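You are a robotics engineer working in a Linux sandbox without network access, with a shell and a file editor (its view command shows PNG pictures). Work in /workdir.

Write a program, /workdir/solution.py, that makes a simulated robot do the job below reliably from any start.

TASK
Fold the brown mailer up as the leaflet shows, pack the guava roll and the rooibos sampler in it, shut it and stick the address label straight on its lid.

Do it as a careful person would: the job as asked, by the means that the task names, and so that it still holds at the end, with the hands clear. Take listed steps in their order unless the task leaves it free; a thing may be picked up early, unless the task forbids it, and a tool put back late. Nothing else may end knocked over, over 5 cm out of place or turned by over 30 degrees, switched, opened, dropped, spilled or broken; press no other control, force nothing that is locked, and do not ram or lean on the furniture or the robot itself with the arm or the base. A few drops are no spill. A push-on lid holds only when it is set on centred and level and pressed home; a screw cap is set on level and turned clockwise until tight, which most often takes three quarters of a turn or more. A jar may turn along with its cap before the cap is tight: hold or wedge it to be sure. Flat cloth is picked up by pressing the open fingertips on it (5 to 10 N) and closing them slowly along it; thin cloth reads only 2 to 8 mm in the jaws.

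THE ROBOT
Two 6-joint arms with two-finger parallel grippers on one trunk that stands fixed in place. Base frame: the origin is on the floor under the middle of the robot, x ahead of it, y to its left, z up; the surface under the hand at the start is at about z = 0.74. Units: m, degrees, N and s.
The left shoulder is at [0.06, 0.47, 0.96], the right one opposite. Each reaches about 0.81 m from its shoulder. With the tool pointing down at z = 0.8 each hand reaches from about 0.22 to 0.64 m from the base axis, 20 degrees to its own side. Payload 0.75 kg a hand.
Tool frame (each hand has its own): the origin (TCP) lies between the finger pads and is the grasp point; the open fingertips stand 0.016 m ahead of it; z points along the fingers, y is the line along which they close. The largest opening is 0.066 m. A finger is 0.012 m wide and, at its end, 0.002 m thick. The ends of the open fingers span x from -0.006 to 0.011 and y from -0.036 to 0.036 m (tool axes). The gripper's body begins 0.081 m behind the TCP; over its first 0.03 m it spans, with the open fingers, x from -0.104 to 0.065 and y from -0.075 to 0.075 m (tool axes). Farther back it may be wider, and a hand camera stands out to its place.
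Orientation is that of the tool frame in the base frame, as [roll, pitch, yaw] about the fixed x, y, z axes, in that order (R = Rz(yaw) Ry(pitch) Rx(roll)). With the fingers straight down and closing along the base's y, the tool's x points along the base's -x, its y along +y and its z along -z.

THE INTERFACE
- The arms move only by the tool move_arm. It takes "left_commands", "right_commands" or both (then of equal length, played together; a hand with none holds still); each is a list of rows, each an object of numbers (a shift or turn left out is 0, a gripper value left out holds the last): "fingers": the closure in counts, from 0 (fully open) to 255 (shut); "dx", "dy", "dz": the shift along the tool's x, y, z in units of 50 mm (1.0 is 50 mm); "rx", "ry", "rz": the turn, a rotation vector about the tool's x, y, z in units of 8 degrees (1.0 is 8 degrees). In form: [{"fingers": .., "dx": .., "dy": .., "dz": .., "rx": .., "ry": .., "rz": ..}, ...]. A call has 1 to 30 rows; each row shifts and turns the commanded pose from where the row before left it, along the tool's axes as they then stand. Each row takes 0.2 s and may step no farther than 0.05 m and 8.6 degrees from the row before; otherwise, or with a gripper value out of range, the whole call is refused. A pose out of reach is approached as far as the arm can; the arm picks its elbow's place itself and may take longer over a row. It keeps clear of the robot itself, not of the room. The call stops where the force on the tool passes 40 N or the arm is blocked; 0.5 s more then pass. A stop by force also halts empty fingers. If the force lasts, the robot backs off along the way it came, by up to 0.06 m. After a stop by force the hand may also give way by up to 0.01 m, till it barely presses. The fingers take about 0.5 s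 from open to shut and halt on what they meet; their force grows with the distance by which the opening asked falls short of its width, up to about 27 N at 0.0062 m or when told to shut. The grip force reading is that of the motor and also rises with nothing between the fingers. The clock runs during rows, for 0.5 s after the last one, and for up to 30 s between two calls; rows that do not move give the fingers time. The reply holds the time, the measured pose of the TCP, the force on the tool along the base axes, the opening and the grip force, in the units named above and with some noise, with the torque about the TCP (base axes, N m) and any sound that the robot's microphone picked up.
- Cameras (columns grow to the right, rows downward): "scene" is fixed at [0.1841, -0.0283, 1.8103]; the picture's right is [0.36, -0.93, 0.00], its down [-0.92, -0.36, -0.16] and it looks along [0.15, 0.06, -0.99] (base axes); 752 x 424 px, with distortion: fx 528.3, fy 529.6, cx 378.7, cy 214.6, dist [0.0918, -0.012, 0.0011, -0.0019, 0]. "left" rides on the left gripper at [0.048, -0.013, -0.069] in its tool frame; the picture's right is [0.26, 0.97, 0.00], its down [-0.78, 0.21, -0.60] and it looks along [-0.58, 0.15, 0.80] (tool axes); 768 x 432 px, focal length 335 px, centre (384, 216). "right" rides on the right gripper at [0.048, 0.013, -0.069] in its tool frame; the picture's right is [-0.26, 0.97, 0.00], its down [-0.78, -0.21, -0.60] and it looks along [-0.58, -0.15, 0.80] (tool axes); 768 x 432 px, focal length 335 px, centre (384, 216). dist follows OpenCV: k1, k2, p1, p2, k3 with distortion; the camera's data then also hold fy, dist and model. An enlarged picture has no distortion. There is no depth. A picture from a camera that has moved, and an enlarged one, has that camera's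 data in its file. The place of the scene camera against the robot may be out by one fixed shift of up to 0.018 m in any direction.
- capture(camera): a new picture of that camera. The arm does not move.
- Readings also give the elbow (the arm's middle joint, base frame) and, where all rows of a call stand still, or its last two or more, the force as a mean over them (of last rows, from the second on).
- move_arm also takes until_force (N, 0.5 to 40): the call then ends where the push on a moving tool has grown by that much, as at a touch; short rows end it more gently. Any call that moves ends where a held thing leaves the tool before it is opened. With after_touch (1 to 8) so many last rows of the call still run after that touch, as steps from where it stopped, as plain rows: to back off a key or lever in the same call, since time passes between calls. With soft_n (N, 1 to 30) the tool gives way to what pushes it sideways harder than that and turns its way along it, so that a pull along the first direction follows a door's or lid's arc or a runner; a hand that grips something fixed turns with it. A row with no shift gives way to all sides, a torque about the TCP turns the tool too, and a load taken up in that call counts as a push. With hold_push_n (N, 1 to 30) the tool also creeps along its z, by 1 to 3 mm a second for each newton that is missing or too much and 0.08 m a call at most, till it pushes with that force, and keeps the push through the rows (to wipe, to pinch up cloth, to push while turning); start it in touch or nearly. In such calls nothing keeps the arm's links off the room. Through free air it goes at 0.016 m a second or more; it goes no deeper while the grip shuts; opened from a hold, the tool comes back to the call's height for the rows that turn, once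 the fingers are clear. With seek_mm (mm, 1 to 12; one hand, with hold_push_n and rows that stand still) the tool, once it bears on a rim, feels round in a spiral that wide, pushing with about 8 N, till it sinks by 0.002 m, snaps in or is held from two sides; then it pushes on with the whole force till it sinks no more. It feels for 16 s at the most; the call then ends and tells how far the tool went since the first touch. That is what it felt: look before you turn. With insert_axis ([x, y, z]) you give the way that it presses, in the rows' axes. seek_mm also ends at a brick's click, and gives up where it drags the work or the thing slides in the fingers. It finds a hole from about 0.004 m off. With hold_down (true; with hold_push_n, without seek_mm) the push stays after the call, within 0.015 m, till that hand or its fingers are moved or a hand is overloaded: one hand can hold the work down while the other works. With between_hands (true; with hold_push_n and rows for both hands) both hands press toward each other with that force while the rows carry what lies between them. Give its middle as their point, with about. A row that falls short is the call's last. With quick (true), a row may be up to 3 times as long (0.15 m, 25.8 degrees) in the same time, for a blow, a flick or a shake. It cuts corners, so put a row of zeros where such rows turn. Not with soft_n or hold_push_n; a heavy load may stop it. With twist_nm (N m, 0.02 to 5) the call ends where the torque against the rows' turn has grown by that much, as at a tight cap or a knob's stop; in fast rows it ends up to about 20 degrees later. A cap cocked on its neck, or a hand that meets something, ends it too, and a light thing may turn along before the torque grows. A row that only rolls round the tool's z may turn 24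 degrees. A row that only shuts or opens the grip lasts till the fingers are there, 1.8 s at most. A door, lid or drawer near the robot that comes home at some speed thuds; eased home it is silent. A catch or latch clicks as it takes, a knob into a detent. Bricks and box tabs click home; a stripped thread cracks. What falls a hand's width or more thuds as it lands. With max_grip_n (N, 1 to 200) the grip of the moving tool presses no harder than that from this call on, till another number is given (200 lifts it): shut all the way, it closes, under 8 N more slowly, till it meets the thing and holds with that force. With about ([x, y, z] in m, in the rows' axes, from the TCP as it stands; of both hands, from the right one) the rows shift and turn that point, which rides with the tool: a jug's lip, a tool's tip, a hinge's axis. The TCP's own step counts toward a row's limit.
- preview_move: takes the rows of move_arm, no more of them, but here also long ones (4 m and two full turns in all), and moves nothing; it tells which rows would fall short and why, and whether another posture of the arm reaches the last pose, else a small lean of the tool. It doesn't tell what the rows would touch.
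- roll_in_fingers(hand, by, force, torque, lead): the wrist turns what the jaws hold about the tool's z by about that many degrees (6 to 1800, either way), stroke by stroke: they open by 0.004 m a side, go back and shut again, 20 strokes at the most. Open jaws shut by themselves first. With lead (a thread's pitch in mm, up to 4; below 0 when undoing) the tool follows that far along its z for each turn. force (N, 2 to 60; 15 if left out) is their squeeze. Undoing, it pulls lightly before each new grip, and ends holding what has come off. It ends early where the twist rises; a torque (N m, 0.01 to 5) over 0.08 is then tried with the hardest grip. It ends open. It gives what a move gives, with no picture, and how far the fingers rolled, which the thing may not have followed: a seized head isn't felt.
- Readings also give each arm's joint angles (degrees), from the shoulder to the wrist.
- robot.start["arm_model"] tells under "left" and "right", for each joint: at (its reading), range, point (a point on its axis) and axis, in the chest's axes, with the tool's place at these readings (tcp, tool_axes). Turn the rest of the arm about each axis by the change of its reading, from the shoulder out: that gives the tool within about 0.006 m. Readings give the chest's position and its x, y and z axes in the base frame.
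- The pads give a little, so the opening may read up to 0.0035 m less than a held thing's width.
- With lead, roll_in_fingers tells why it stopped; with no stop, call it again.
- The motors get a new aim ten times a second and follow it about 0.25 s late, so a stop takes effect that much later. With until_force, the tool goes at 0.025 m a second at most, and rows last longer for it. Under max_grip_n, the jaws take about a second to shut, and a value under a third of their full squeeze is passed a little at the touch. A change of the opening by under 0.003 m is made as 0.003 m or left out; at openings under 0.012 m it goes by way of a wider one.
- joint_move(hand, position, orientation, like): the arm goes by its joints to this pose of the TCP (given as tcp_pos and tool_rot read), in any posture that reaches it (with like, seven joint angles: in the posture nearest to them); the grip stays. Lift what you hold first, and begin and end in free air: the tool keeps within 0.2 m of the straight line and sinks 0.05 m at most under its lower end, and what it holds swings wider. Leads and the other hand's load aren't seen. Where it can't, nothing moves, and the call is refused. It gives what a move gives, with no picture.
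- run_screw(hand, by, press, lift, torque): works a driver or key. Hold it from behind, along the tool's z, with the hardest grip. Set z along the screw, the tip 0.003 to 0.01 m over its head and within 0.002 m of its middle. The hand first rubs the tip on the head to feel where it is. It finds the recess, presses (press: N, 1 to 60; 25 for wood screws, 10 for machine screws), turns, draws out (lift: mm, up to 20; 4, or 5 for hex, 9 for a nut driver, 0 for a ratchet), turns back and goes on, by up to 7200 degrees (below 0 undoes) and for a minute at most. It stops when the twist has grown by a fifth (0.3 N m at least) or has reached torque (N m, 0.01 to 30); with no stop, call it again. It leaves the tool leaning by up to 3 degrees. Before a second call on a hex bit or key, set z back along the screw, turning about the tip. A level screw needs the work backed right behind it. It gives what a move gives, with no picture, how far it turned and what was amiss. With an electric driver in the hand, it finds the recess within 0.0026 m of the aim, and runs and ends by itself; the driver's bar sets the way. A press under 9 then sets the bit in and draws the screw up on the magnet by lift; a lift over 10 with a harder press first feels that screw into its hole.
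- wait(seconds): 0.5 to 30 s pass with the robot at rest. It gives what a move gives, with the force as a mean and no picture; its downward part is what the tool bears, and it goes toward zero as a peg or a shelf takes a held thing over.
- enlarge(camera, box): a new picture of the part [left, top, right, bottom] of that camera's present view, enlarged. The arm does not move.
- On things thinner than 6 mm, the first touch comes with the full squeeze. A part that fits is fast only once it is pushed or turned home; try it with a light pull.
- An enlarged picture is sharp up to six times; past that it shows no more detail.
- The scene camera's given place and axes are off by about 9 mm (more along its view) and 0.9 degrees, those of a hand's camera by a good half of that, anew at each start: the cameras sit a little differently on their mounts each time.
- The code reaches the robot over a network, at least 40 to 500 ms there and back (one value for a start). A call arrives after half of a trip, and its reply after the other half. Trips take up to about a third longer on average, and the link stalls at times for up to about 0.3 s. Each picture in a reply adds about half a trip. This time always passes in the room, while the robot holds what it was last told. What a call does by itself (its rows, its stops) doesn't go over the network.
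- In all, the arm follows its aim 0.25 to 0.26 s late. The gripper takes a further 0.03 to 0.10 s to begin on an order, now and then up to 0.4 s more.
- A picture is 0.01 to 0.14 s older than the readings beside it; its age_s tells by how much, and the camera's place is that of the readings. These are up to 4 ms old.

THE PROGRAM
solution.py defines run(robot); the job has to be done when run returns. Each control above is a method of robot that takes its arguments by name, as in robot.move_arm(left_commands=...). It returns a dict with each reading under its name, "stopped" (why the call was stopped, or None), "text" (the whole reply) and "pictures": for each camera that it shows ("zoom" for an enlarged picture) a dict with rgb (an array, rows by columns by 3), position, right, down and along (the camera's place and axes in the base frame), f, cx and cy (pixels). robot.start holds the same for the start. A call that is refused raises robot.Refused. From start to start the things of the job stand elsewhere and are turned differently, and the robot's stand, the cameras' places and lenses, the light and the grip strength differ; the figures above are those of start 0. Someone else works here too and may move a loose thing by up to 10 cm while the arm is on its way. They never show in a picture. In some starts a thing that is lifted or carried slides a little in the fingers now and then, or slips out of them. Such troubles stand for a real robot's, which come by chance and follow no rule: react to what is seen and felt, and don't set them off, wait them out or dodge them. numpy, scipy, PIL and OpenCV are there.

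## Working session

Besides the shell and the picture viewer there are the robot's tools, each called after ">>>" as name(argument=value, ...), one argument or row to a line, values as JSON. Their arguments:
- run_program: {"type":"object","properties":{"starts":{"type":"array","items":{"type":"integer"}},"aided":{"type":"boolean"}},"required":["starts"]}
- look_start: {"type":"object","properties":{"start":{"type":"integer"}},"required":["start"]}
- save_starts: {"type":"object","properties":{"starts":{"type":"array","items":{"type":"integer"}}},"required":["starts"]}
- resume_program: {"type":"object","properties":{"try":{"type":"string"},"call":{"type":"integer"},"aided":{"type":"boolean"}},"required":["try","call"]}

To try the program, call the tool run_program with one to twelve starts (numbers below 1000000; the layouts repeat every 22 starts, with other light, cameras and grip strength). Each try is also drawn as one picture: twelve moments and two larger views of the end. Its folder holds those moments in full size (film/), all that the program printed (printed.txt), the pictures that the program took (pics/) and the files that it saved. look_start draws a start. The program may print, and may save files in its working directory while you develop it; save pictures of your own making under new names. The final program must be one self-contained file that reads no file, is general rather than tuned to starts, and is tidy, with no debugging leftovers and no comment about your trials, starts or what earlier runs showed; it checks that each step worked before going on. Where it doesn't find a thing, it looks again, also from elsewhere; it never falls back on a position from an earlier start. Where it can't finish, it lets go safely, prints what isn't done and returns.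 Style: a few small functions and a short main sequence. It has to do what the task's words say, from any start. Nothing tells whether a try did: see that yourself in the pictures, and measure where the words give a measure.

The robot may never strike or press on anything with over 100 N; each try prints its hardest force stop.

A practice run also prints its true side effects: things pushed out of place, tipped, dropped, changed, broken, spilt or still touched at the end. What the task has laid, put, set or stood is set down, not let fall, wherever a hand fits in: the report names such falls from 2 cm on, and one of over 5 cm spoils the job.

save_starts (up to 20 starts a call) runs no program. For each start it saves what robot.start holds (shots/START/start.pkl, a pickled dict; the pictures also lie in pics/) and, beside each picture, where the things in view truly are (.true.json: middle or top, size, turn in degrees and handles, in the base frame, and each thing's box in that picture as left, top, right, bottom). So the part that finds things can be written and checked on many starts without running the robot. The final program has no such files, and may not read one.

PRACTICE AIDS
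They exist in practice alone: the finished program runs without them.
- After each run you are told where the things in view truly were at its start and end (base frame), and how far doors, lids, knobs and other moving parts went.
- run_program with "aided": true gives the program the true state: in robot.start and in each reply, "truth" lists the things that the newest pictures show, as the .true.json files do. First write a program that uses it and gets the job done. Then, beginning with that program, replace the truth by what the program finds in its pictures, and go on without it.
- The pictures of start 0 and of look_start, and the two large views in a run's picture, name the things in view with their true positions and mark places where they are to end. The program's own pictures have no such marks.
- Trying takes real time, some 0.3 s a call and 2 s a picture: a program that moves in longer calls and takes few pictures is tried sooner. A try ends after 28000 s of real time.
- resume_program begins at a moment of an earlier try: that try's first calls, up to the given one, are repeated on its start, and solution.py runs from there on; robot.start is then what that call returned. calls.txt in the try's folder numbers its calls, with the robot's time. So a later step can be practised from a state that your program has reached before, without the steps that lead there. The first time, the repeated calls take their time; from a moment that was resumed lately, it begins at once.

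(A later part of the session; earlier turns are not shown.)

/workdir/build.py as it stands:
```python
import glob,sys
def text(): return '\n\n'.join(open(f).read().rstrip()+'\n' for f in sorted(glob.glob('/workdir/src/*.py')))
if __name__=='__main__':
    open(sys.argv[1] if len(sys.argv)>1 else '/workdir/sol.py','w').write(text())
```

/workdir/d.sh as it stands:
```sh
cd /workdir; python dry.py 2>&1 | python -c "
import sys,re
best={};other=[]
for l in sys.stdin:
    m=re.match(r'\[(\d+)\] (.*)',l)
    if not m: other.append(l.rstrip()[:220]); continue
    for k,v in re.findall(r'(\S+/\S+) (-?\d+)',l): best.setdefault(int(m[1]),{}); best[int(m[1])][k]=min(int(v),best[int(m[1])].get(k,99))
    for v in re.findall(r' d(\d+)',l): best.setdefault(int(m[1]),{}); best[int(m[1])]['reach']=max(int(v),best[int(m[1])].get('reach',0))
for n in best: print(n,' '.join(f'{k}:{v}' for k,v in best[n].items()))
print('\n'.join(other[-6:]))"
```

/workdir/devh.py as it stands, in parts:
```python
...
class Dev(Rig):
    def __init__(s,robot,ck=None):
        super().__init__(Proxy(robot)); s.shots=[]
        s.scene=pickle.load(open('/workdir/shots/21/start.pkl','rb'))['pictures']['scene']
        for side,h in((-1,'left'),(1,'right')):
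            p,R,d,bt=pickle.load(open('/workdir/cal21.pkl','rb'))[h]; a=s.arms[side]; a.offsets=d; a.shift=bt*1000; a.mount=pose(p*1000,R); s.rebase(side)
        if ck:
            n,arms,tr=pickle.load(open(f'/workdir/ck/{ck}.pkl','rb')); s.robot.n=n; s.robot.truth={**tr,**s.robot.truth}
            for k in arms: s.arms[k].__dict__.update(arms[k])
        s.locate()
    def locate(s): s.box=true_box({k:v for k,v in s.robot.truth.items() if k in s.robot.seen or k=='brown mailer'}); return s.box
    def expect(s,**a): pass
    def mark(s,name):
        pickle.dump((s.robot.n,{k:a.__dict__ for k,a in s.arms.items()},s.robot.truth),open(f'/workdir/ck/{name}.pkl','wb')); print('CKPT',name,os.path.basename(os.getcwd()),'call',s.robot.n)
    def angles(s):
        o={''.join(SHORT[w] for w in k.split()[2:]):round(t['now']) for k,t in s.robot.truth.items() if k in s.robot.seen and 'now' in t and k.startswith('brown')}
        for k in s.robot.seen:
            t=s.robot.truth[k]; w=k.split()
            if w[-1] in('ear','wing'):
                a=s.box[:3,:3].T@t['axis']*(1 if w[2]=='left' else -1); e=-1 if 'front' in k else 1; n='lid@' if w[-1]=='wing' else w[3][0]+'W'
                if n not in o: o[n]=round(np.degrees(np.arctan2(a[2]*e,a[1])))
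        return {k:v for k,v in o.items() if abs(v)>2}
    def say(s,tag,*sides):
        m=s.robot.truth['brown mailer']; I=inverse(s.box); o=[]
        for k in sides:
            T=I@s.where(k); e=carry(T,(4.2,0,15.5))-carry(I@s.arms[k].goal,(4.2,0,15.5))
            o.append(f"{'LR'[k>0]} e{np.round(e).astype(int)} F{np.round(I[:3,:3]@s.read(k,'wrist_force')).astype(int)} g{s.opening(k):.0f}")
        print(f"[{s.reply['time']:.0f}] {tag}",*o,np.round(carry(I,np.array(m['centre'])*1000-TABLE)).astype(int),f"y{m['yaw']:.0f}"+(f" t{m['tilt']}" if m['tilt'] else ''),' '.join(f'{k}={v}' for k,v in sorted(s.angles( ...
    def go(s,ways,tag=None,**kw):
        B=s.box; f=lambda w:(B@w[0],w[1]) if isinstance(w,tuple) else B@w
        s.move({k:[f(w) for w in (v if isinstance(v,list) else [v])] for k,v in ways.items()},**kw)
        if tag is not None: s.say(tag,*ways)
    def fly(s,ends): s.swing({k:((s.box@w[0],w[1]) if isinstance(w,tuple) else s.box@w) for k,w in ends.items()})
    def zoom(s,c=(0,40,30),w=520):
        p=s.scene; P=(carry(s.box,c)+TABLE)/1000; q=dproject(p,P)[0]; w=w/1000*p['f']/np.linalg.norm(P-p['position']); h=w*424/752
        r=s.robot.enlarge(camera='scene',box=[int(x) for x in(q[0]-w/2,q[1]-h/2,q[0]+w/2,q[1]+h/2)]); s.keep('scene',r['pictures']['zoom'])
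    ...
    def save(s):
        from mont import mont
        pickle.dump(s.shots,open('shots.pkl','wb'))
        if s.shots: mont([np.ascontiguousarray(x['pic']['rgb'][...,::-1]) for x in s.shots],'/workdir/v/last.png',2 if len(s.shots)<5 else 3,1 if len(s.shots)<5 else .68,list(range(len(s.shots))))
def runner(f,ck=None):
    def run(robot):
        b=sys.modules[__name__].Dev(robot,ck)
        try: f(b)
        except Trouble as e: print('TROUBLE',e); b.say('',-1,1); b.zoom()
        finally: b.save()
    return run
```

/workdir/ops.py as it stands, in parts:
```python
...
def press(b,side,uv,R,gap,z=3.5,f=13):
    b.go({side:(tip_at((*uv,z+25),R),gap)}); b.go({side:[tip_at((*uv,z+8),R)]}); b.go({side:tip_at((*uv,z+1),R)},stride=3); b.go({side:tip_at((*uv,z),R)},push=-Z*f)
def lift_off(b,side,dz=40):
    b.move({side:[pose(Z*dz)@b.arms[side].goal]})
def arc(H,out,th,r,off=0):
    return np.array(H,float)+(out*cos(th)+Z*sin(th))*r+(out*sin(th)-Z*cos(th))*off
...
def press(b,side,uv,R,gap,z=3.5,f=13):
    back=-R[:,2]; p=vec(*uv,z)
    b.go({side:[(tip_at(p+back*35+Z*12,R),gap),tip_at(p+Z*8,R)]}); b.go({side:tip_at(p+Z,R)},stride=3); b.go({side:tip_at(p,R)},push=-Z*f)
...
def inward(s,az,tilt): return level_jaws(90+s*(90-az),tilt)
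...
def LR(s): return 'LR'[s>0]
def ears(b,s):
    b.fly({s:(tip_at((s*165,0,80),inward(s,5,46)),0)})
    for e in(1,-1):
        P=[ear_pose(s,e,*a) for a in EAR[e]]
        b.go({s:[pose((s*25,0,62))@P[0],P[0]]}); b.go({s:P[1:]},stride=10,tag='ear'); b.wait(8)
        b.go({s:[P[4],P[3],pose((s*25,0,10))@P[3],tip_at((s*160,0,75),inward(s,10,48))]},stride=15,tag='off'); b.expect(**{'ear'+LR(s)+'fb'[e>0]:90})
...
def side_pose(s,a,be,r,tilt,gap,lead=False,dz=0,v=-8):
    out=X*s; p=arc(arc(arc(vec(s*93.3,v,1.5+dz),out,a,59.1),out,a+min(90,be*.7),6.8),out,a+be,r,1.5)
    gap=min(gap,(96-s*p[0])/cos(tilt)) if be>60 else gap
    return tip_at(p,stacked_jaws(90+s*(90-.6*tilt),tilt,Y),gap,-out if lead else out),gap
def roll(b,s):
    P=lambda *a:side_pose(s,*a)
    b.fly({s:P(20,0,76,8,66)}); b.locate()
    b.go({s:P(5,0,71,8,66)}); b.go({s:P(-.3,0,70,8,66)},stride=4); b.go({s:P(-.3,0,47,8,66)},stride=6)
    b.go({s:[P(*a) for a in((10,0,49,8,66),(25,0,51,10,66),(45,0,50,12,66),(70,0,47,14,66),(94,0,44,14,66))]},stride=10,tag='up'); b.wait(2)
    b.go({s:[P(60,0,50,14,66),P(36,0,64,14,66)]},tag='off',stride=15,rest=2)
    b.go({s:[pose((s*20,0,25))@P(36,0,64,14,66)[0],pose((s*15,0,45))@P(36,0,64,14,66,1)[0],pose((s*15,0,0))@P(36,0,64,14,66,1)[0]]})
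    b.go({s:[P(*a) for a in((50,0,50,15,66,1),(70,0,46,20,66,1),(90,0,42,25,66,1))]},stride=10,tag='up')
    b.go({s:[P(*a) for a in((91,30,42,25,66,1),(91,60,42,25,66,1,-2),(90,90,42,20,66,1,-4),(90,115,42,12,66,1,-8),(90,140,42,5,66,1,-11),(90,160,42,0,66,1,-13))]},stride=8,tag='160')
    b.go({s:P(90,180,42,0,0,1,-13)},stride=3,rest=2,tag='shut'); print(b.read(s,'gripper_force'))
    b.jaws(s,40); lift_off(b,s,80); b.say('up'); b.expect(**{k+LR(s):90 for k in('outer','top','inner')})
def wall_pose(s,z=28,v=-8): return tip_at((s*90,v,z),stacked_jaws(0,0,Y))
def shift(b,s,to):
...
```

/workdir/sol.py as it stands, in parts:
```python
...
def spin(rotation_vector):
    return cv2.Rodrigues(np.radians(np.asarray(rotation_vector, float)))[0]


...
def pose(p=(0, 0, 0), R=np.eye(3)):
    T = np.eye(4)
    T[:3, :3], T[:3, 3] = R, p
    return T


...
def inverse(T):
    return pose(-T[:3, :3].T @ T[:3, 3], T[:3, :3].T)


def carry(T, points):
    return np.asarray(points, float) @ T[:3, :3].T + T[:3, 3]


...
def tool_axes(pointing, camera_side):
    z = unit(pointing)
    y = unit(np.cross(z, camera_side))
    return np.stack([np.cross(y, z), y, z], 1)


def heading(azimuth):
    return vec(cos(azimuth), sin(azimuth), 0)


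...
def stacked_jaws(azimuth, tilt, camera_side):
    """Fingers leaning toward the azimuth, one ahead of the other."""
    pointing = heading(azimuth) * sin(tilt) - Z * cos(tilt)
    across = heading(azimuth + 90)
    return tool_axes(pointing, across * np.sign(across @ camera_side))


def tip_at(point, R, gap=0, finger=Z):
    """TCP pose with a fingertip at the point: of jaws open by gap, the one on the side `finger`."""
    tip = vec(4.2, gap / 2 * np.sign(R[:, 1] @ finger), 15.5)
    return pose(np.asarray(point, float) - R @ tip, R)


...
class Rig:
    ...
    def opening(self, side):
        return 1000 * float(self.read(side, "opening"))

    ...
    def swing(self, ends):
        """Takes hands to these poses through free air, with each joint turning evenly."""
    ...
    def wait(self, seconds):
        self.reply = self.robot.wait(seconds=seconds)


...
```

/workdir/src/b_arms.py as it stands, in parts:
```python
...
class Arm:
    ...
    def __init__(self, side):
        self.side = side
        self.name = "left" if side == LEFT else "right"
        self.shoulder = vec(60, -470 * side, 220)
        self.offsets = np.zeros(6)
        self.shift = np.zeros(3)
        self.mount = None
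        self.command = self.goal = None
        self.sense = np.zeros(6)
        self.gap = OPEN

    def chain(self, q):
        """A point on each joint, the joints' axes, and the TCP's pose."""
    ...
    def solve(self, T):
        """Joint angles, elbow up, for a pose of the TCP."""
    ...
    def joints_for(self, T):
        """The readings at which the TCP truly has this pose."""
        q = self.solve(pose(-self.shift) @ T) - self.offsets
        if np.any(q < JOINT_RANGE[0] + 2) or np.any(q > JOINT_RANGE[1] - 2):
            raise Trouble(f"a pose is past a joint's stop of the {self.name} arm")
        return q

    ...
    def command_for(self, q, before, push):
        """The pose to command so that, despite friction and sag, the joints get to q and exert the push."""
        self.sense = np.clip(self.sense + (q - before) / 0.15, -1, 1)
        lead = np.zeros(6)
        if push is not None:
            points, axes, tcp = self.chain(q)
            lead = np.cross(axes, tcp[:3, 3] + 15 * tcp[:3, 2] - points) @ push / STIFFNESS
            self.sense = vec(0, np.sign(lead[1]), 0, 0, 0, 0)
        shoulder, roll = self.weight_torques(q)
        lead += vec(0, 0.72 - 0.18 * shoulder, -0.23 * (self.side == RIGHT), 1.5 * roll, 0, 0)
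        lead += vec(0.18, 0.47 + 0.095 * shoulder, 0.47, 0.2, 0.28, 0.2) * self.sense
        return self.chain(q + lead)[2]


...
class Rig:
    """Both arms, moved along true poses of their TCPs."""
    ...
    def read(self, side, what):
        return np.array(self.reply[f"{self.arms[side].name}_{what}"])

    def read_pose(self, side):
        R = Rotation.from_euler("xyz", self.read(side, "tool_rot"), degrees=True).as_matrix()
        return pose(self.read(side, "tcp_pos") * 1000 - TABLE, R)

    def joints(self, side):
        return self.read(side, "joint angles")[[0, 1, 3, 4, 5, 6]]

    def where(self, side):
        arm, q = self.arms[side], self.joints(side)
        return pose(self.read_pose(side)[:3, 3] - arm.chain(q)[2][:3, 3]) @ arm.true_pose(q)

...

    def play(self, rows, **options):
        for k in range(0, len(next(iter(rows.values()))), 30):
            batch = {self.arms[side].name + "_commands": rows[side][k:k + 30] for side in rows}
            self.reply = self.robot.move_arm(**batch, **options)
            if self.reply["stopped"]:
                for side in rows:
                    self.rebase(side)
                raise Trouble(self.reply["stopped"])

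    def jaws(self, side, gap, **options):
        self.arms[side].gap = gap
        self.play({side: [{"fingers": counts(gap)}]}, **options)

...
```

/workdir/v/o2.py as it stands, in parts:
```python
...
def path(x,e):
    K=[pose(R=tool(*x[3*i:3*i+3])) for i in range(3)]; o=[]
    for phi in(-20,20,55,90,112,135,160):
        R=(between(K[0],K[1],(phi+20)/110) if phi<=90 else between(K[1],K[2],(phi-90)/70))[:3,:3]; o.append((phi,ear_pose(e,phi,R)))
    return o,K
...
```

View /workdir/v/last.png

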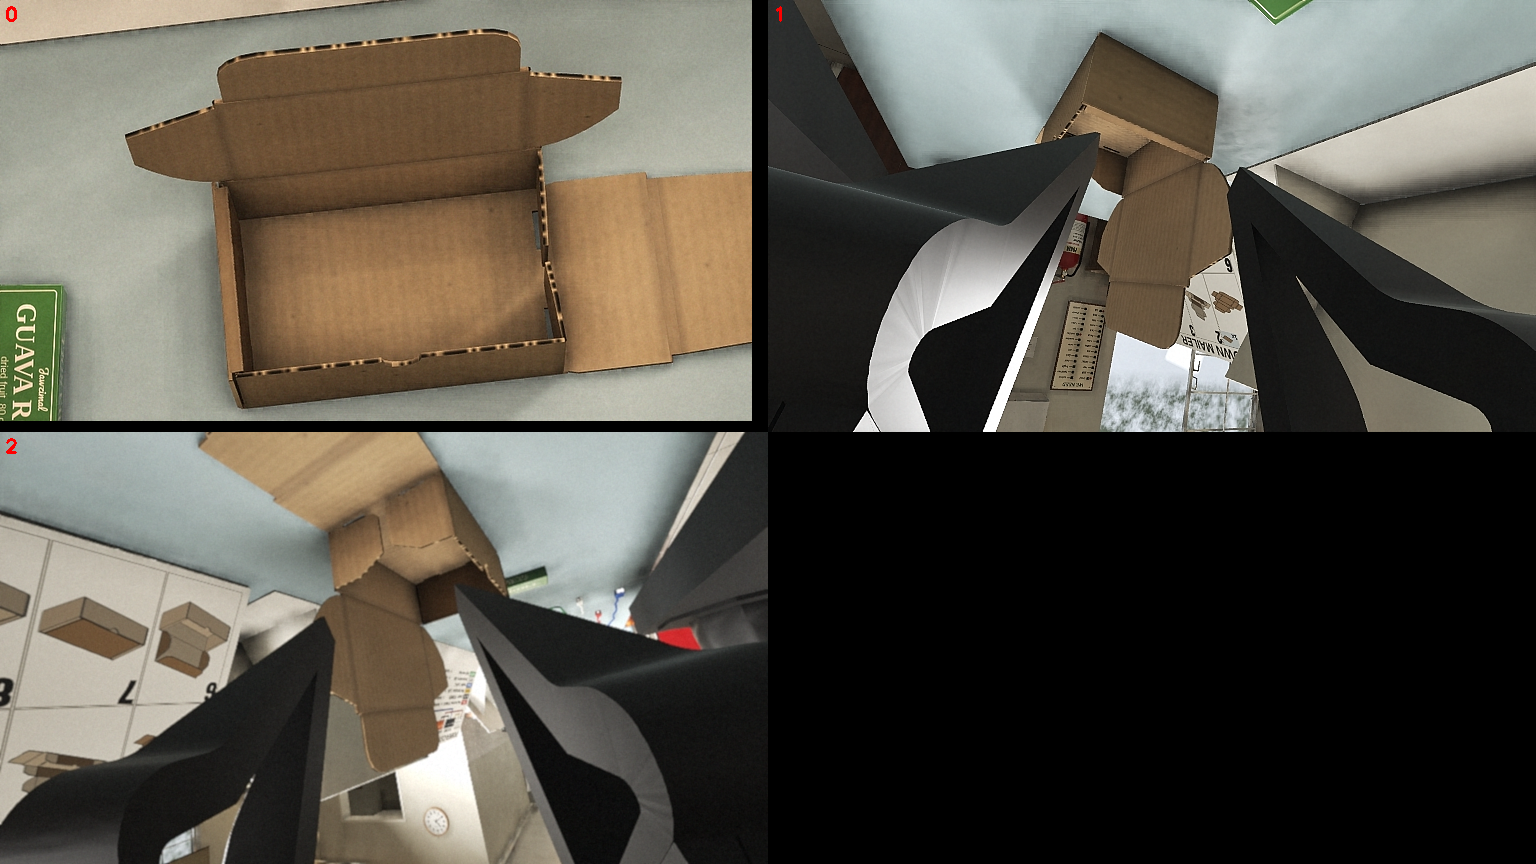

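```bash
cd /workdir && python - <<'E'
s=open('src/b_arms.py').read()
s=s.replace("""        self.sense = np.zeros(6)
        self.gap""","""        self.sense = np.zeros(6)
        self.trim = np.zeros(6)
        self.gap""")
s=s.replace("        return self.chain(q + lead)[2]","        return self.chain(q + lead + self.trim)[2]")
s=s.replace("""    def play(self, rows""",'''    def settle(self, side):
        """Learns, in free air, by how much the joints have come to rest off their goal."""
        arm = self.arms[side]
        miss = arm.solve(pose(-arm.shift) @ arm.goal) - arm.solve(pose(-arm.shift) @ self.where(side))
        arm.trim = np.clip(arm.trim + 0.7 * miss, -1.5, 1.5)

    def play(self, rows''')
open('src/b_arms.py','w').write(s)
s=open('ops.py').read()
s=s.replace("b.go({s:P(5,0,71,8,66)}); b.go({s:P(-.3,0,70,8,66)},stride=4)","b.go({s:P(9,0,71,8,66)},rest=1); b.settle(s); b.go({s:P(4,0,71,8,66)},rest=1,tag='hover'); b.settle(s); b.go({s:P(-.6,0,70,8,66)},stride=4,tag='land')").replace("P(-.3,0,47","P(-.6,0,47")
s=s.replace("b.go({s:[pose((s*25,0,62))@P[0],P[0]]});","b.go({s:[pose((s*25,0,62))@P[0],P[0]]},rest=1); b.settle(s);")
open('ops.py','w').write(s)
s=open('devh.py').read()
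s=s.replace("""    def expect(s,**a): pass
""","""    def expect(s,**a): pass
    def move(s,ways,**kw):
        Rig.move(s,ways,**kw)
        for k in ways: a=s.arms[k]; s.log.append(dict(side=k,goal=a.joints_for(a.goal),cmd=a.solve(a.command),q=s.joints(k),read=s.read_pose(k),sense=a.sense.copy(),kw=kw,F=s.read(k,'wrist_force'),n=s.robot.n))
""").replace("s.shots=[]\n","s.shots=[]; s.log=[]\n").replace("pickle.dump(s.shots,open('shots.pkl','wb'))","pickle.dump(s.shots,open('shots.pkl','wb')); pickle.dump(s.log,open('log.pkl','wb'))")
s=s.replace("if abs(v)>2}","if abs(v)>2 and abs(v-s.last.get(k,999))>=s.quiet}").replace("        return {k:v for k,v in o.items()","        r={k:v for k,v in o.items()").replace(">=s.quiet}",">=s.quiet}; s.last.update(r); return r").replace("s.log=[]\n","s.log=[]; s.last={}; s.quiet=2\n")
open('devh.py','w').write(s)
E
cat > solution.py <<'E'
import sys; sys.path.insert(0,'/workdir')
from ops import *
CK='earsR'
def main(b):
    b.locate(); roll(b,1); b.go({-1:wall_pose(-1)}); b.jaws(-1,40); lift_off(b,-1,80); b.locate()
    for s in(-1,1):
        b.go({s:(wall_pose(s,90),0)}); press(b,s,(s*89,-8),stacked_jaws(0,0,Y),0,62,18); b.say('pressed',s); lift_off(b,s,40); b.say('off')
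    b.fly({s:tip_at((s*230,-60,150),inward(s,20,40)) for s in(-1,1)}); b.zoom((0,20,60),420); b.last={}; b.say('end'); b.mark('tray')
run=runner(main,CK)
E
sh d.sh | tail -3 | cut -c1-200
```

```text
5 L.rail/R.f-:31 L.rail/R.rail:20
7 L.rail/R.rail:24 R.f+/outerR:2 R.f+/topR:-2 R.f+/innerR:2 R.f-/outerR:3 R.f-/topR:-2 R.f-/innerR:1
0.0
```

>>> resume_program(
  try="046_start21",
  call=151,
  aided=true,
)

```text
start 21: the program ran to its end; ended at 406 s after 29 calls; force stops 0; side effects: none; picture: runs/047_start21/film.png
truly, at the start (base frame, m): brown mailer middle [0.325, -0.013, 0.741], turned -91.0 degrees; guava roll middle [0.374, 0.287, 0.748], turned 177.0 degrees; brown mailer inside top [0.329, -0.013, 0.743], turned -91.0 degrees; rooibos sampler middle [0.407, 0.42, 0.749], turned 110.0 degrees; address label middle [0.282, -0.319, 0.815], turned -119.0 degrees; brown mailer right outer wall middle [0.322, -0.136, 0.741], turned to -0.0 degrees (shut 90.0, open 0.0); brown mailer back wall middle [0.411, -0.015, 0.741], turned to -0.0 degrees (shut 90.0, open 0.0); brown mailer right back ear middle [0.407, -0.13, 0.741], turned to 0.0 degrees (shut 90.0, open 0.0); brown mailer right wall top middle [0.322, -0.169, 0.741], turned to 0.0 degrees (shut 90.0, open 0.0); brown mailer front wall middle [0.239, -0.011, 0.741], turned to 0.0 degrees (shut 90.0, open 0.0); brown mailer right front ear middle [0.238, -0.126, 0.741], turned to -0.0 degrees (shut 90.0, open 0.0); brown mailer right inner wall middle [0.321, -0.201, 0.741], turned to 0.0 degrees (shut 90.0, open 0.0); brown mailer right lid wing middle [0.494, -0.12, 0.741], turned to 0.0 degrees (shut 90.0, open 0.0); brown mailer lid middle [0.496, -0.017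, 0.741], turned to -0.0 degrees (shut 90.0, open 0.0); brown mailer left outer wall middle [0.328, 0.11, 0.741], turned to -0.0 degrees (shut 90.0, open 0.0); brown mailer left back ear middle [0.412, 0.1, 0.741], turned to 0.0 degrees (shut 90.0, open 0.0)
truly, at the end (base frame, m): brown mailer middle [0.42, 0.078, 0.741], turned -87.0 degrees; guava roll middle [0.374, 0.287, 0.748], turned 177.0 degrees; brown mailer inside top [0.424, 0.078, 0.743], turned -87.0 degrees; rooibos sampler middle [0.407, 0.42, 0.749], turned 110.0 degrees; address label middle [0.282, -0.319, 0.815], turned -119.0 degrees; brown mailer right wall top middle [0.427, -0.054, 0.789], turned to 52.8 degrees (shut 90.0, open 0.0); brown mailer right inner wall middle [0.425, -0.027, 0.804], turned to 55.5 degrees (shut 90.0, open 0.0); brown mailer left lid wing middle [0.472, 0.184, 0.856], turned to 4.6 degrees (shut 90.0, open 0.0); brown mailer left wall top middle [0.415, 0.168, 0.801], turned to 80.3 degrees (shut 90.0, open 0.0); brown mailer right lid wing middle [0.485, -0.022, 0.856], turned to 1.4 degrees (shut 90.0, open 0.0); brown mailer left front ear middle [0.382, 0.166, 0.771], turned to 89.5 degrees (shut 90.0, open 0.0); brown mailer right outer wall middle [0.426, -0.035, 0.764], turned to 47.8 degrees (shut 90.0, open 0.0); brown mailer left outer wall middle [0.414, 0.171, 0.771], turned to 89.6 degrees (shut 90.0, open 0.0); brown mailer right front ear middle [0.392, -0.014, 0.771], turned to 89.4 degrees (shut 90.0, open 0.0); brown mailer left inner wall middle [0.415, 0.164, 0.773], turned to 98.9 degrees (shut 90.0, open 0.0); brown mailer left back ear middle [0.447, 0.17, 0.771], turned to 89.5 degrees (shut 90.0, open 0.0)
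truly, parts that move: brown mailer right outer wall turns from 90 (shut) to 0 (open) degrees: -0 at the start, -0 to 90.3 on the way, 47.8 at the end; brown mailer back wall turns from 90 (shut) to 0 (open) degrees: -0 at the start, -0 to 88.4 on the way, 88.2 at the end; brown mailer right back ear turns from 90 (shut) to 0 (open) degrees: 0 at the start, -1.1 to 156.9 on the way, 89.3 at the end; brown mailer right wall top turns from 90 (shut) to 0 (open) degrees: 0 at the start, 0 to 98.4 on the way, 52.8 at the end; brown mailer front wall turns from 90 (shut) to 0 (open) degrees: 0 at the start, 0 to 91.3 on the way, 90.7 at the end; brown mailer right front ear turns from 90 (shut) to 0 (open) degrees: -0 at the start, -0.8 to 156.7 on the way, 89.4 at the end; brown mailer right inner wall turns from 90 (shut) to 0 (open) degrees: 0 at the start, 0 to 110.5 on the way, 55.5 at the end; brown mailer right lid wing turns from 90 (shut) to 0 (open) degrees: 0 at the start, -2.5 to 12.2 on the way, 1.4 at the end
[359] hover R e[0 0 0] F[-1  1  4] g66 [0 0 1] y-88 LLidG=4 LWT=76 LfE=90 LiW=105 LoW=90 RfE=93 bW=88 fW=91 lid@=89
[361] land R e[-1  1  1] F[ 1 -3  7] g66 [0 0 1] y-88 
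[367] up R e[ 3  1 -1] F[ 17 -13  -2] g66 [-1  1  2] y-88 RWT=7 RiW=6 RoW=87
[372] off R e[ 3 -1  0] F[-9 11 -3] g66 [-1  1  1] y-88 RoW=45
[378] up R e[ 3 -1  0] F[ 7 -6  3] g66 [-2  1  2] y-88 RWT=5 RiW=4 RoW=86
[382] 160 R e[-3  0  7] F[ 13 -11   5] g26 [-3  2  1] y-88 RWT=98 RbE=92 RiW=61 RoW=90
[384] shut R e[2 2 9] F[-3  4 14] g8 [-4  3  1] y-88 RWT=70 RbE=90 RfE=90 RiW=110
22.3
[386] up [-4  3  1] y-88 RWT=53 RiW=56 RoW=51
  >> heard: click, click
[394] pressed L e[-2  0  1] F[-2 -3 23] g0 [0 0 1] y-87 LWT=80 LiW=99 bW=83 fW=85 lid@=84
[395] off [-2 -1  1] y-87 bW=87 fW=88 lid@=88
[400] pressed R e[ 4  1 -2] F[12 -9 20] g0 [-2 -1  1] y-87 RWT=59 RiW=62 RoW=48
[401] off [-2 -1  1] y-87 RWT=53 RiW=56
[406] end [-2 -1  1] y-87 LLidG=5 LWT=80 LbE=90 LfE=90 LiW=99 LoW=90 RWT=53 RfE=89 RiW=56 RoW=48 bW=88 fW=88 lid@=89
CKPT tray 047_start21 call 180
```

```bash
cd /workdir
python - <<'E'
s=open('ops.py').read()
a=s.index("    b.go({s:P(90,180,42,0,0,1,-13)}"); c=s.index("def wall_pose")
s=s[:a]+'''def home(b,s,gap=8,f=26):
    b.go({s:side_pose(s,90,180,42,0,gap,1,-13)},stride=3,rest=1,tag='shut'); print(b.read(s,'gripper_force'),(inverse(b.box)@b.where(s))[2,3]-15.5)
    b.move({s:[pose(-Z*5)@b.where(s)]},push=-Z*f,rest=2); b.say('down',s); print((inverse(b.box)@b.where(s))[2,3]-15.5)
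    b.move({s:[b.where(s)]},push=-Z*4); b.say('eased',s)
    b.move({s:[(b.where(s),g) for g in(12,16,30)]}); b.say('open',s); lift_off(b,s,60); b.say('up'); b.expect(**{k+LR(s):90 for k in('outer','top','inner')})
    b.locate(); b.go({s:(wall_pose(s,85),0)}); press(b,s,(s*88.5,0),stacked_jaws(0,0,Y),0,62,22); b.say('pressed',s); lift_off(b,s,40); b.say('off')
'''+s[c:]
open('ops.py','w').write(s)
E
cat > solution.py <<'E'
import sys; sys.path.insert(0,'/workdir')
from ops import *
CK='earsR'
def main(b):
    b.locate(); roll(b,1); b.mark('r160'); home(b,1); b.go({-1:wall_pose(-1)}); b.jaws(-1,40); lift_off(b,-1,80); b.locate()
    b.fly({1:tip_at((230,-60,150),inward(1,20,40))})
    for s in(-1,):
        b.go({s:(wall_pose(s,90),0)}); press(b,s,(s*89,-4),stacked_jaws(0,0,Y),0,62,22); b.say('pressed',s); lift_off(b,s,40); b.say('off')
    b.fly({s:tip_at((s*230,-60,150),inward(s,20,40)) for s in(-1,)}); b.zoom((0,20,60),420); b.last={}; b.say('end'); b.mark('tray')
run=runner(main,CK)
E
sh d.sh | tail -3 | cut -c1-200
```

```text
5 L.rail/R.f-:31 L.rail/R.rail:20 R.f+/outerR:2 R.f+/topR:-3 R.f+/innerR:1 R.f-/outerR:4 R.f-/topR:-2 R.f-/innerR:1
0.0 5.599999999999994
0.5999999999999943
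```

>>> resume_program(
  try="046_start21",
  call=151,
  aided=true,
)

```text
start 21: the program ran to its end; ended at 415 s after 32 calls; force stops 0; side effects: none; picture: runs/048_start21/film.png
truly, at the start (base frame, m): brown mailer middle [0.325, -0.013, 0.741], turned -91.0 degrees; guava roll middle [0.374, 0.287, 0.748], turned 177.0 degrees; brown mailer inside top [0.329, -0.013, 0.743], turned -91.0 degrees; rooibos sampler middle [0.407, 0.42, 0.749], turned 110.0 degrees; address label middle [0.282, -0.319, 0.815], turned -119.0 degrees; brown mailer right outer wall middle [0.322, -0.136, 0.741], turned to -0.0 degrees (shut 90.0, open 0.0); brown mailer back wall middle [0.411, -0.015, 0.741], turned to -0.0 degrees (shut 90.0, open 0.0); brown mailer right back ear middle [0.407, -0.13, 0.741], turned to 0.0 degrees (shut 90.0, open 0.0); brown mailer right wall top middle [0.322, -0.169, 0.741], turned to 0.0 degrees (shut 90.0, open 0.0); brown mailer front wall middle [0.239, -0.011, 0.741], turned to 0.0 degrees (shut 90.0, open 0.0); brown mailer right front ear middle [0.238, -0.126, 0.741], turned to -0.0 degrees (shut 90.0, open 0.0); brown mailer right inner wall middle [0.321, -0.201, 0.741], turned to 0.0 degrees (shut 90.0, open 0.0); brown mailer right lid wing middle [0.494, -0.12, 0.741], turned to 0.0 degrees (shut 90.0, open 0.0); brown mailer lid middle [0.496, -0.017, 0.741], turned to -0.0 degrees (shut 90.0, open 0.0); brown mailer left outer wall middle [0.328, 0.11, 0.741], turned to -0.0 degrees (shut 90.0, open 0.0); brown mailer left back ear middle [0.412, 0.1, 0.741], turned to 0.0 degrees (shut 90.0, open 0.0)
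truly, at the end (base frame, m): brown mailer middle [0.42, 0.082, 0.741], turned -87.0 degrees; guava roll middle [0.374, 0.287, 0.748], turned 177.0 degrees; brown mailer inside top [0.424, 0.082, 0.743], turned -87.0 degrees; rooibos sampler middle [0.407, 0.42, 0.749], turned 110.0 degrees; address label middle [0.282, -0.319, 0.815], turned -119.0 degrees; brown mailer left lid wing middle [0.471, 0.188, 0.856], turned to 4.6 degrees (shut 90.0, open 0.0); brown mailer left wall top middle [0.415, 0.172, 0.801], turned to 82.2 degrees (shut 90.0, open 0.0); brown mailer right lid wing middle [0.484, -0.019, 0.856], turned to 1.4 degrees (shut 90.0, open 0.0); brown mailer right wall top middle [0.425, -0.008, 0.801], turned to 80.7 degrees (shut 90.0, open 0.0); brown mailer left front ear middle [0.384, 0.17, 0.769], turned to 89.5 degrees (shut 90.0, open 0.0); brown mailer left outer wall middle [0.415, 0.175, 0.771], turned to 89.6 degrees (shut 90.0, open 0.0); brown mailer right front ear middle [0.394, -0.01, 0.769], turned to 89.5 degrees (shut 90.0, open 0.0); brown mailer left inner wall middle [0.416, 0.168, 0.772], turned to 97.1 degrees (shut 90.0, open 0.0); brown mailer right outer wall middle [0.426, -0.012, 0.771], turned to 89.6 degrees (shut 90.0, open 0.0); brown mailer right inner wall middle [0.425, -0.005, 0.773], turned to 98.6 degrees (shut 90.0, open 0.0); brown mailer left back ear middle [0.447, 0.173, 0.77], turned to 89.5 degrees (shut 90.0, open 0.0)
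truly, parts that move: brown mailer right outer wall turns from 90 (shut) to 0 (open) degrees: -0 at the start, -0 to 90.4 on the way, 89.6 at the end; brown mailer back wall turns from 90 (shut) to 0 (open) degrees: -0 at the start, -0 to 89.2 on the way, 89.2 at the end; brown mailer right back ear turns from 90 (shut) to 0 (open) degrees: 0 at the start, 0 to 92.8 on the way, 89.5 at the end; brown mailer right wall top turns from 90 (shut) to 0 (open) degrees: 0 at the start, 0 to 98.4 on the way, 80.7 at the end; brown mailer front wall turns from 90 (shut) to 0 (open) degrees: 0 at the start, 0 to 91.3 on the way, 90.9 at the end; brown mailer right front ear turns from 90 (shut) to 0 (open) degrees: -0 at the start, -0 to 92.9 on the way, 89.5 at the end; brown mailer right inner wall turns from 90 (shut) to 0 (open) degrees: 0 at the start, 0 to 108.4 on the way, 98.6 at the end; brown mailer right lid wing turns from 90 (shut) to 0 (open) degrees: 0 at the start, 0 to 1.4 on the way, 1.4 at the end
[359] hover R e[0 1 0] F[-1  2  5] g66 [0 0 1] y-88 LLidG=4 LWT=76 LiW=105 LoW=90 RbE=93 RfE=93 bW=88 fW=91 lid@=89
[361] land R e[1 1 1] F[ 2 -3  7] g66 [0 0 1] y-88 
[367] up R e[ 3  2 -1] F[ 18 -13  -2] g66 [-1  1  2] y-88 RWT=7 RiW=6 RoW=87
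[372] off R e[ 3 -1  0] F[-10  11  -4] g66 [-1  1  1] y-88 RoW=45
[378] up R e[3 0 1] F[ 9 -8  2] g66 [-2  1  1] y-88 RWT=5 RiW=4 RoW=86
[382] 160 R e[-3  1  9] F[ 14 -11   6] g26 [-3  2  1] y-88 RWT=98 RiW=60 RoW=90
CKPT r160 048_start21 call 162
[384] shut R e[-1  3 13] F[-5  2  0] g9 [-3  3  2] y-88 RWT=72 RbE=90 RfE=90 RiW=108
26.6 18.47878893706283
  >> heard: click, click
[386] down R e[0 0 4] F[  9 -10  27] g8 [-3  3  1] y-88 RWT=80 RiW=100
17.389098475198494
[386] eased R e[0 0 0] F[-16  12   8] g8 [-3  3  1] y-88 
[388] open R e[ 4 -2 -3] F[-6  3 -3] g30 [-3  3  1] y-88 
[389] up [-3  3  1] y-88 
[394] pressed R e[3 0 0] F[ 16 -13  23] g0 [0 0 1] y-88 
[395] off [0 0 1] y-88 
  >> heard: click, click
[408] pressed L e[-1  3  1] F[-5 -3 24] g0 [0 0 2] y-87 LWT=82 LiW=97
[409] off [-3 -3  1] y-87 
[414] end [-3 -3  1] y-87 LLidG=5 LWT=82 LfE=90 LiW=97 LoW=90 RWT=81 RbE=90 RfE=90 RiW=99 RoW=90 bW=89 fW=91 lid@=89
CKPT tray 048_start21 call 183
```

```bash
cd /workdir
cat >> ops.py <<'E'
def pack(b,name,w,vc,z0,tilt):
    t=b.robot.truth[name]; c=np.array(t['centre'])*1000-TABLE; d=heading(t['yaw']); s=-1
    d=d*np.sign(d@(b.arms[s].shoulder-c)); R=tool_axes(-Z,d); G=tip_at((*c[:2],6),R)
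    b.swing({s:(pose(Z*110)@G,OPEN)}); b.move({s:[pose(Z*25)@G]},rest=1); b.settle(s); b.move({s:[G]},stride=6)
    b.jaws(s,0,max_grip_n=6); print('grip',b.opening(s),b.read(s,'gripper_force')); lift_off(b,s,110)
    R=spin(X*tilt)@tool_axes(-Z,-X); P=tip_at(vec(0,vc-w/2,z0)+spin(X*tilt)@vec(0,w/2,6),R)
    b.fly({s:pose((0,-22,100-z0))@P}); b.go({s:[pose((0,-14,45))@P,pose((0,-3,12))@P]},stride=15,rest=1); b.settle(s); b.go({s:P},stride=4,tag='down')
    b.jaws(s,w+9,max_grip_n=200); b.go({s:[pose((0,-8,25))@P,pose((0,-35,110-z0))@P]},stride=15,tag='out'); b.locate()
    t=b.robot.truth[name]; print(carry(inverse(b.box),np.array(t['centre'])*1000-TABLE),t['yaw'],t['tilt'])
def lid_frame(lam): return pose((0,56.6,60.5),spin(X*lam))
def on_lid(s,u,front,gap,lam=0,up=68,yaw=0,dl=10,finger=-Y):
    R=spin(Z*s*yaw)@tool_axes(-s*X*cos(dl)-Z*sin(dl),-Z)
    return lid_frame(lam)@tip_at((s*u,-front,up),R,gap,finger),gap
def wing_sweep(s,g,gap,yaw,r=38,lam=0): return on_lid(s,82.3+r*cos(g)+2*sin(g),r*sin(g)-2*cos(g),gap,lam,yaw=yaw)
def flap_pose(phi,az,r=42): return tip_at(arc(vec(50,56.6,170),Y,90+phi,r,4),inward(1,az,58))
E
cat > solution.py <<'E'
import sys; sys.path.insert(0,'/workdir')
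from ops import *
CK='tray'
def main(b):
    b.locate(); b.expect(wallb=90,wallf=90,**{k+s:90 for k in('outer','top','inner') for s in 'LR'})
    pack(b,'guava roll',40,9,3,19); b.zoom((0,20,60),420)
    pack(b,'rooibos sampler',46,16,20,23); b.zoom((0,20,60),420); b.mark('packed')
    b.fly({-1:(on_lid(-1,160,14,28)),1:(pose((30,15,40))@flap_pose(-20,-15),0)})
    b.go({-1:on_lid(-1,66,14,28)},stride=15); b.jaws(-1,0); b.say('held',-1); b.locate()
    b.go({1:flap_pose(-20,-15)})
    for p,a in((20,-15),(55,-8),(90,0),(120,10),(150,20)): b.expect(flap=p); b.go({1:flap_pose(p,a)},stride=10,tag='flap')
    b.wait(6); b.go({1:[flap_pose(120,10),flap_pose(85,0),pose((100,0,15))@flap_pose(85,0)]},tag='off'); b.expect(flap=88); b.mark('flap')
    b.fly({1:on_lid(1,160,-18,40,yaw=15)}); b.go({1:wing_sweep(1,-25,40,15)})
    for a in((20,45,15),(55,50,10),(90,50,5),(120,38,0),(150,23,0),(176,0,0)): b.expect(wingR=a[0]); b.go({1:wing_sweep(1,*a)},stride=8,tag='wing')
    b.zoom((0,20,90),480); b.jaws(-1,28); b.go({-1:[on_lid(-1,150,14,28),on_lid(-1,150,-18,40,yaw=15),wing_sweep(-1,-25,40,15)]},tag='round')
    for a in((20,45,15),(55,50,10),(90,50,5),(120,37,0)): b.expect(wingL=a[0]); b.go({-1:wing_sweep(-1,*a)},stride=8,tag='wing')
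    b.mark('wings')
    for l in(20,45): b.expect(lid=l); b.go({-1:wing_sweep(-1,120,37,0,lam=l),1:wing_sweep(1,176,0,0,lam=l)},swing=4,tag='lid')
    b.go({s:[wing_sweep(s,g,k,0,lam=45) for g,k in((120,39),(90,48),(70,48))]+[on_lid(s,135,38,48,45)] for s in(-1,1)},stride=10,rest=2,tag='let go'); b.zoom((0,20,60),420); b.mark('ajar')
run=runner(main,CK)
E
sh d.sh | cut -c1-330
```

```text
6 L.f+/guava:13 L.f-/guava:13 L.d405/flap:11 L.rail/flap:7 L.rail/lid:7 L.f-/wallf:4
7 L.f+/lid:6 L.f+/flap:2 L.f+/wingL:7 L.rail/flap:-5 L.f+/rooibos:10 L.f-/rooibos:10 L.d405/flap:2 L.rail/lid:8
grip 2 0.0
[-207.4  -33.7    8. ] 177.0 0
grip 2 0.0
[-338.2    7.2    9. ] 110.0 0
TROUBLE a pose is out of the right arm's reach
```

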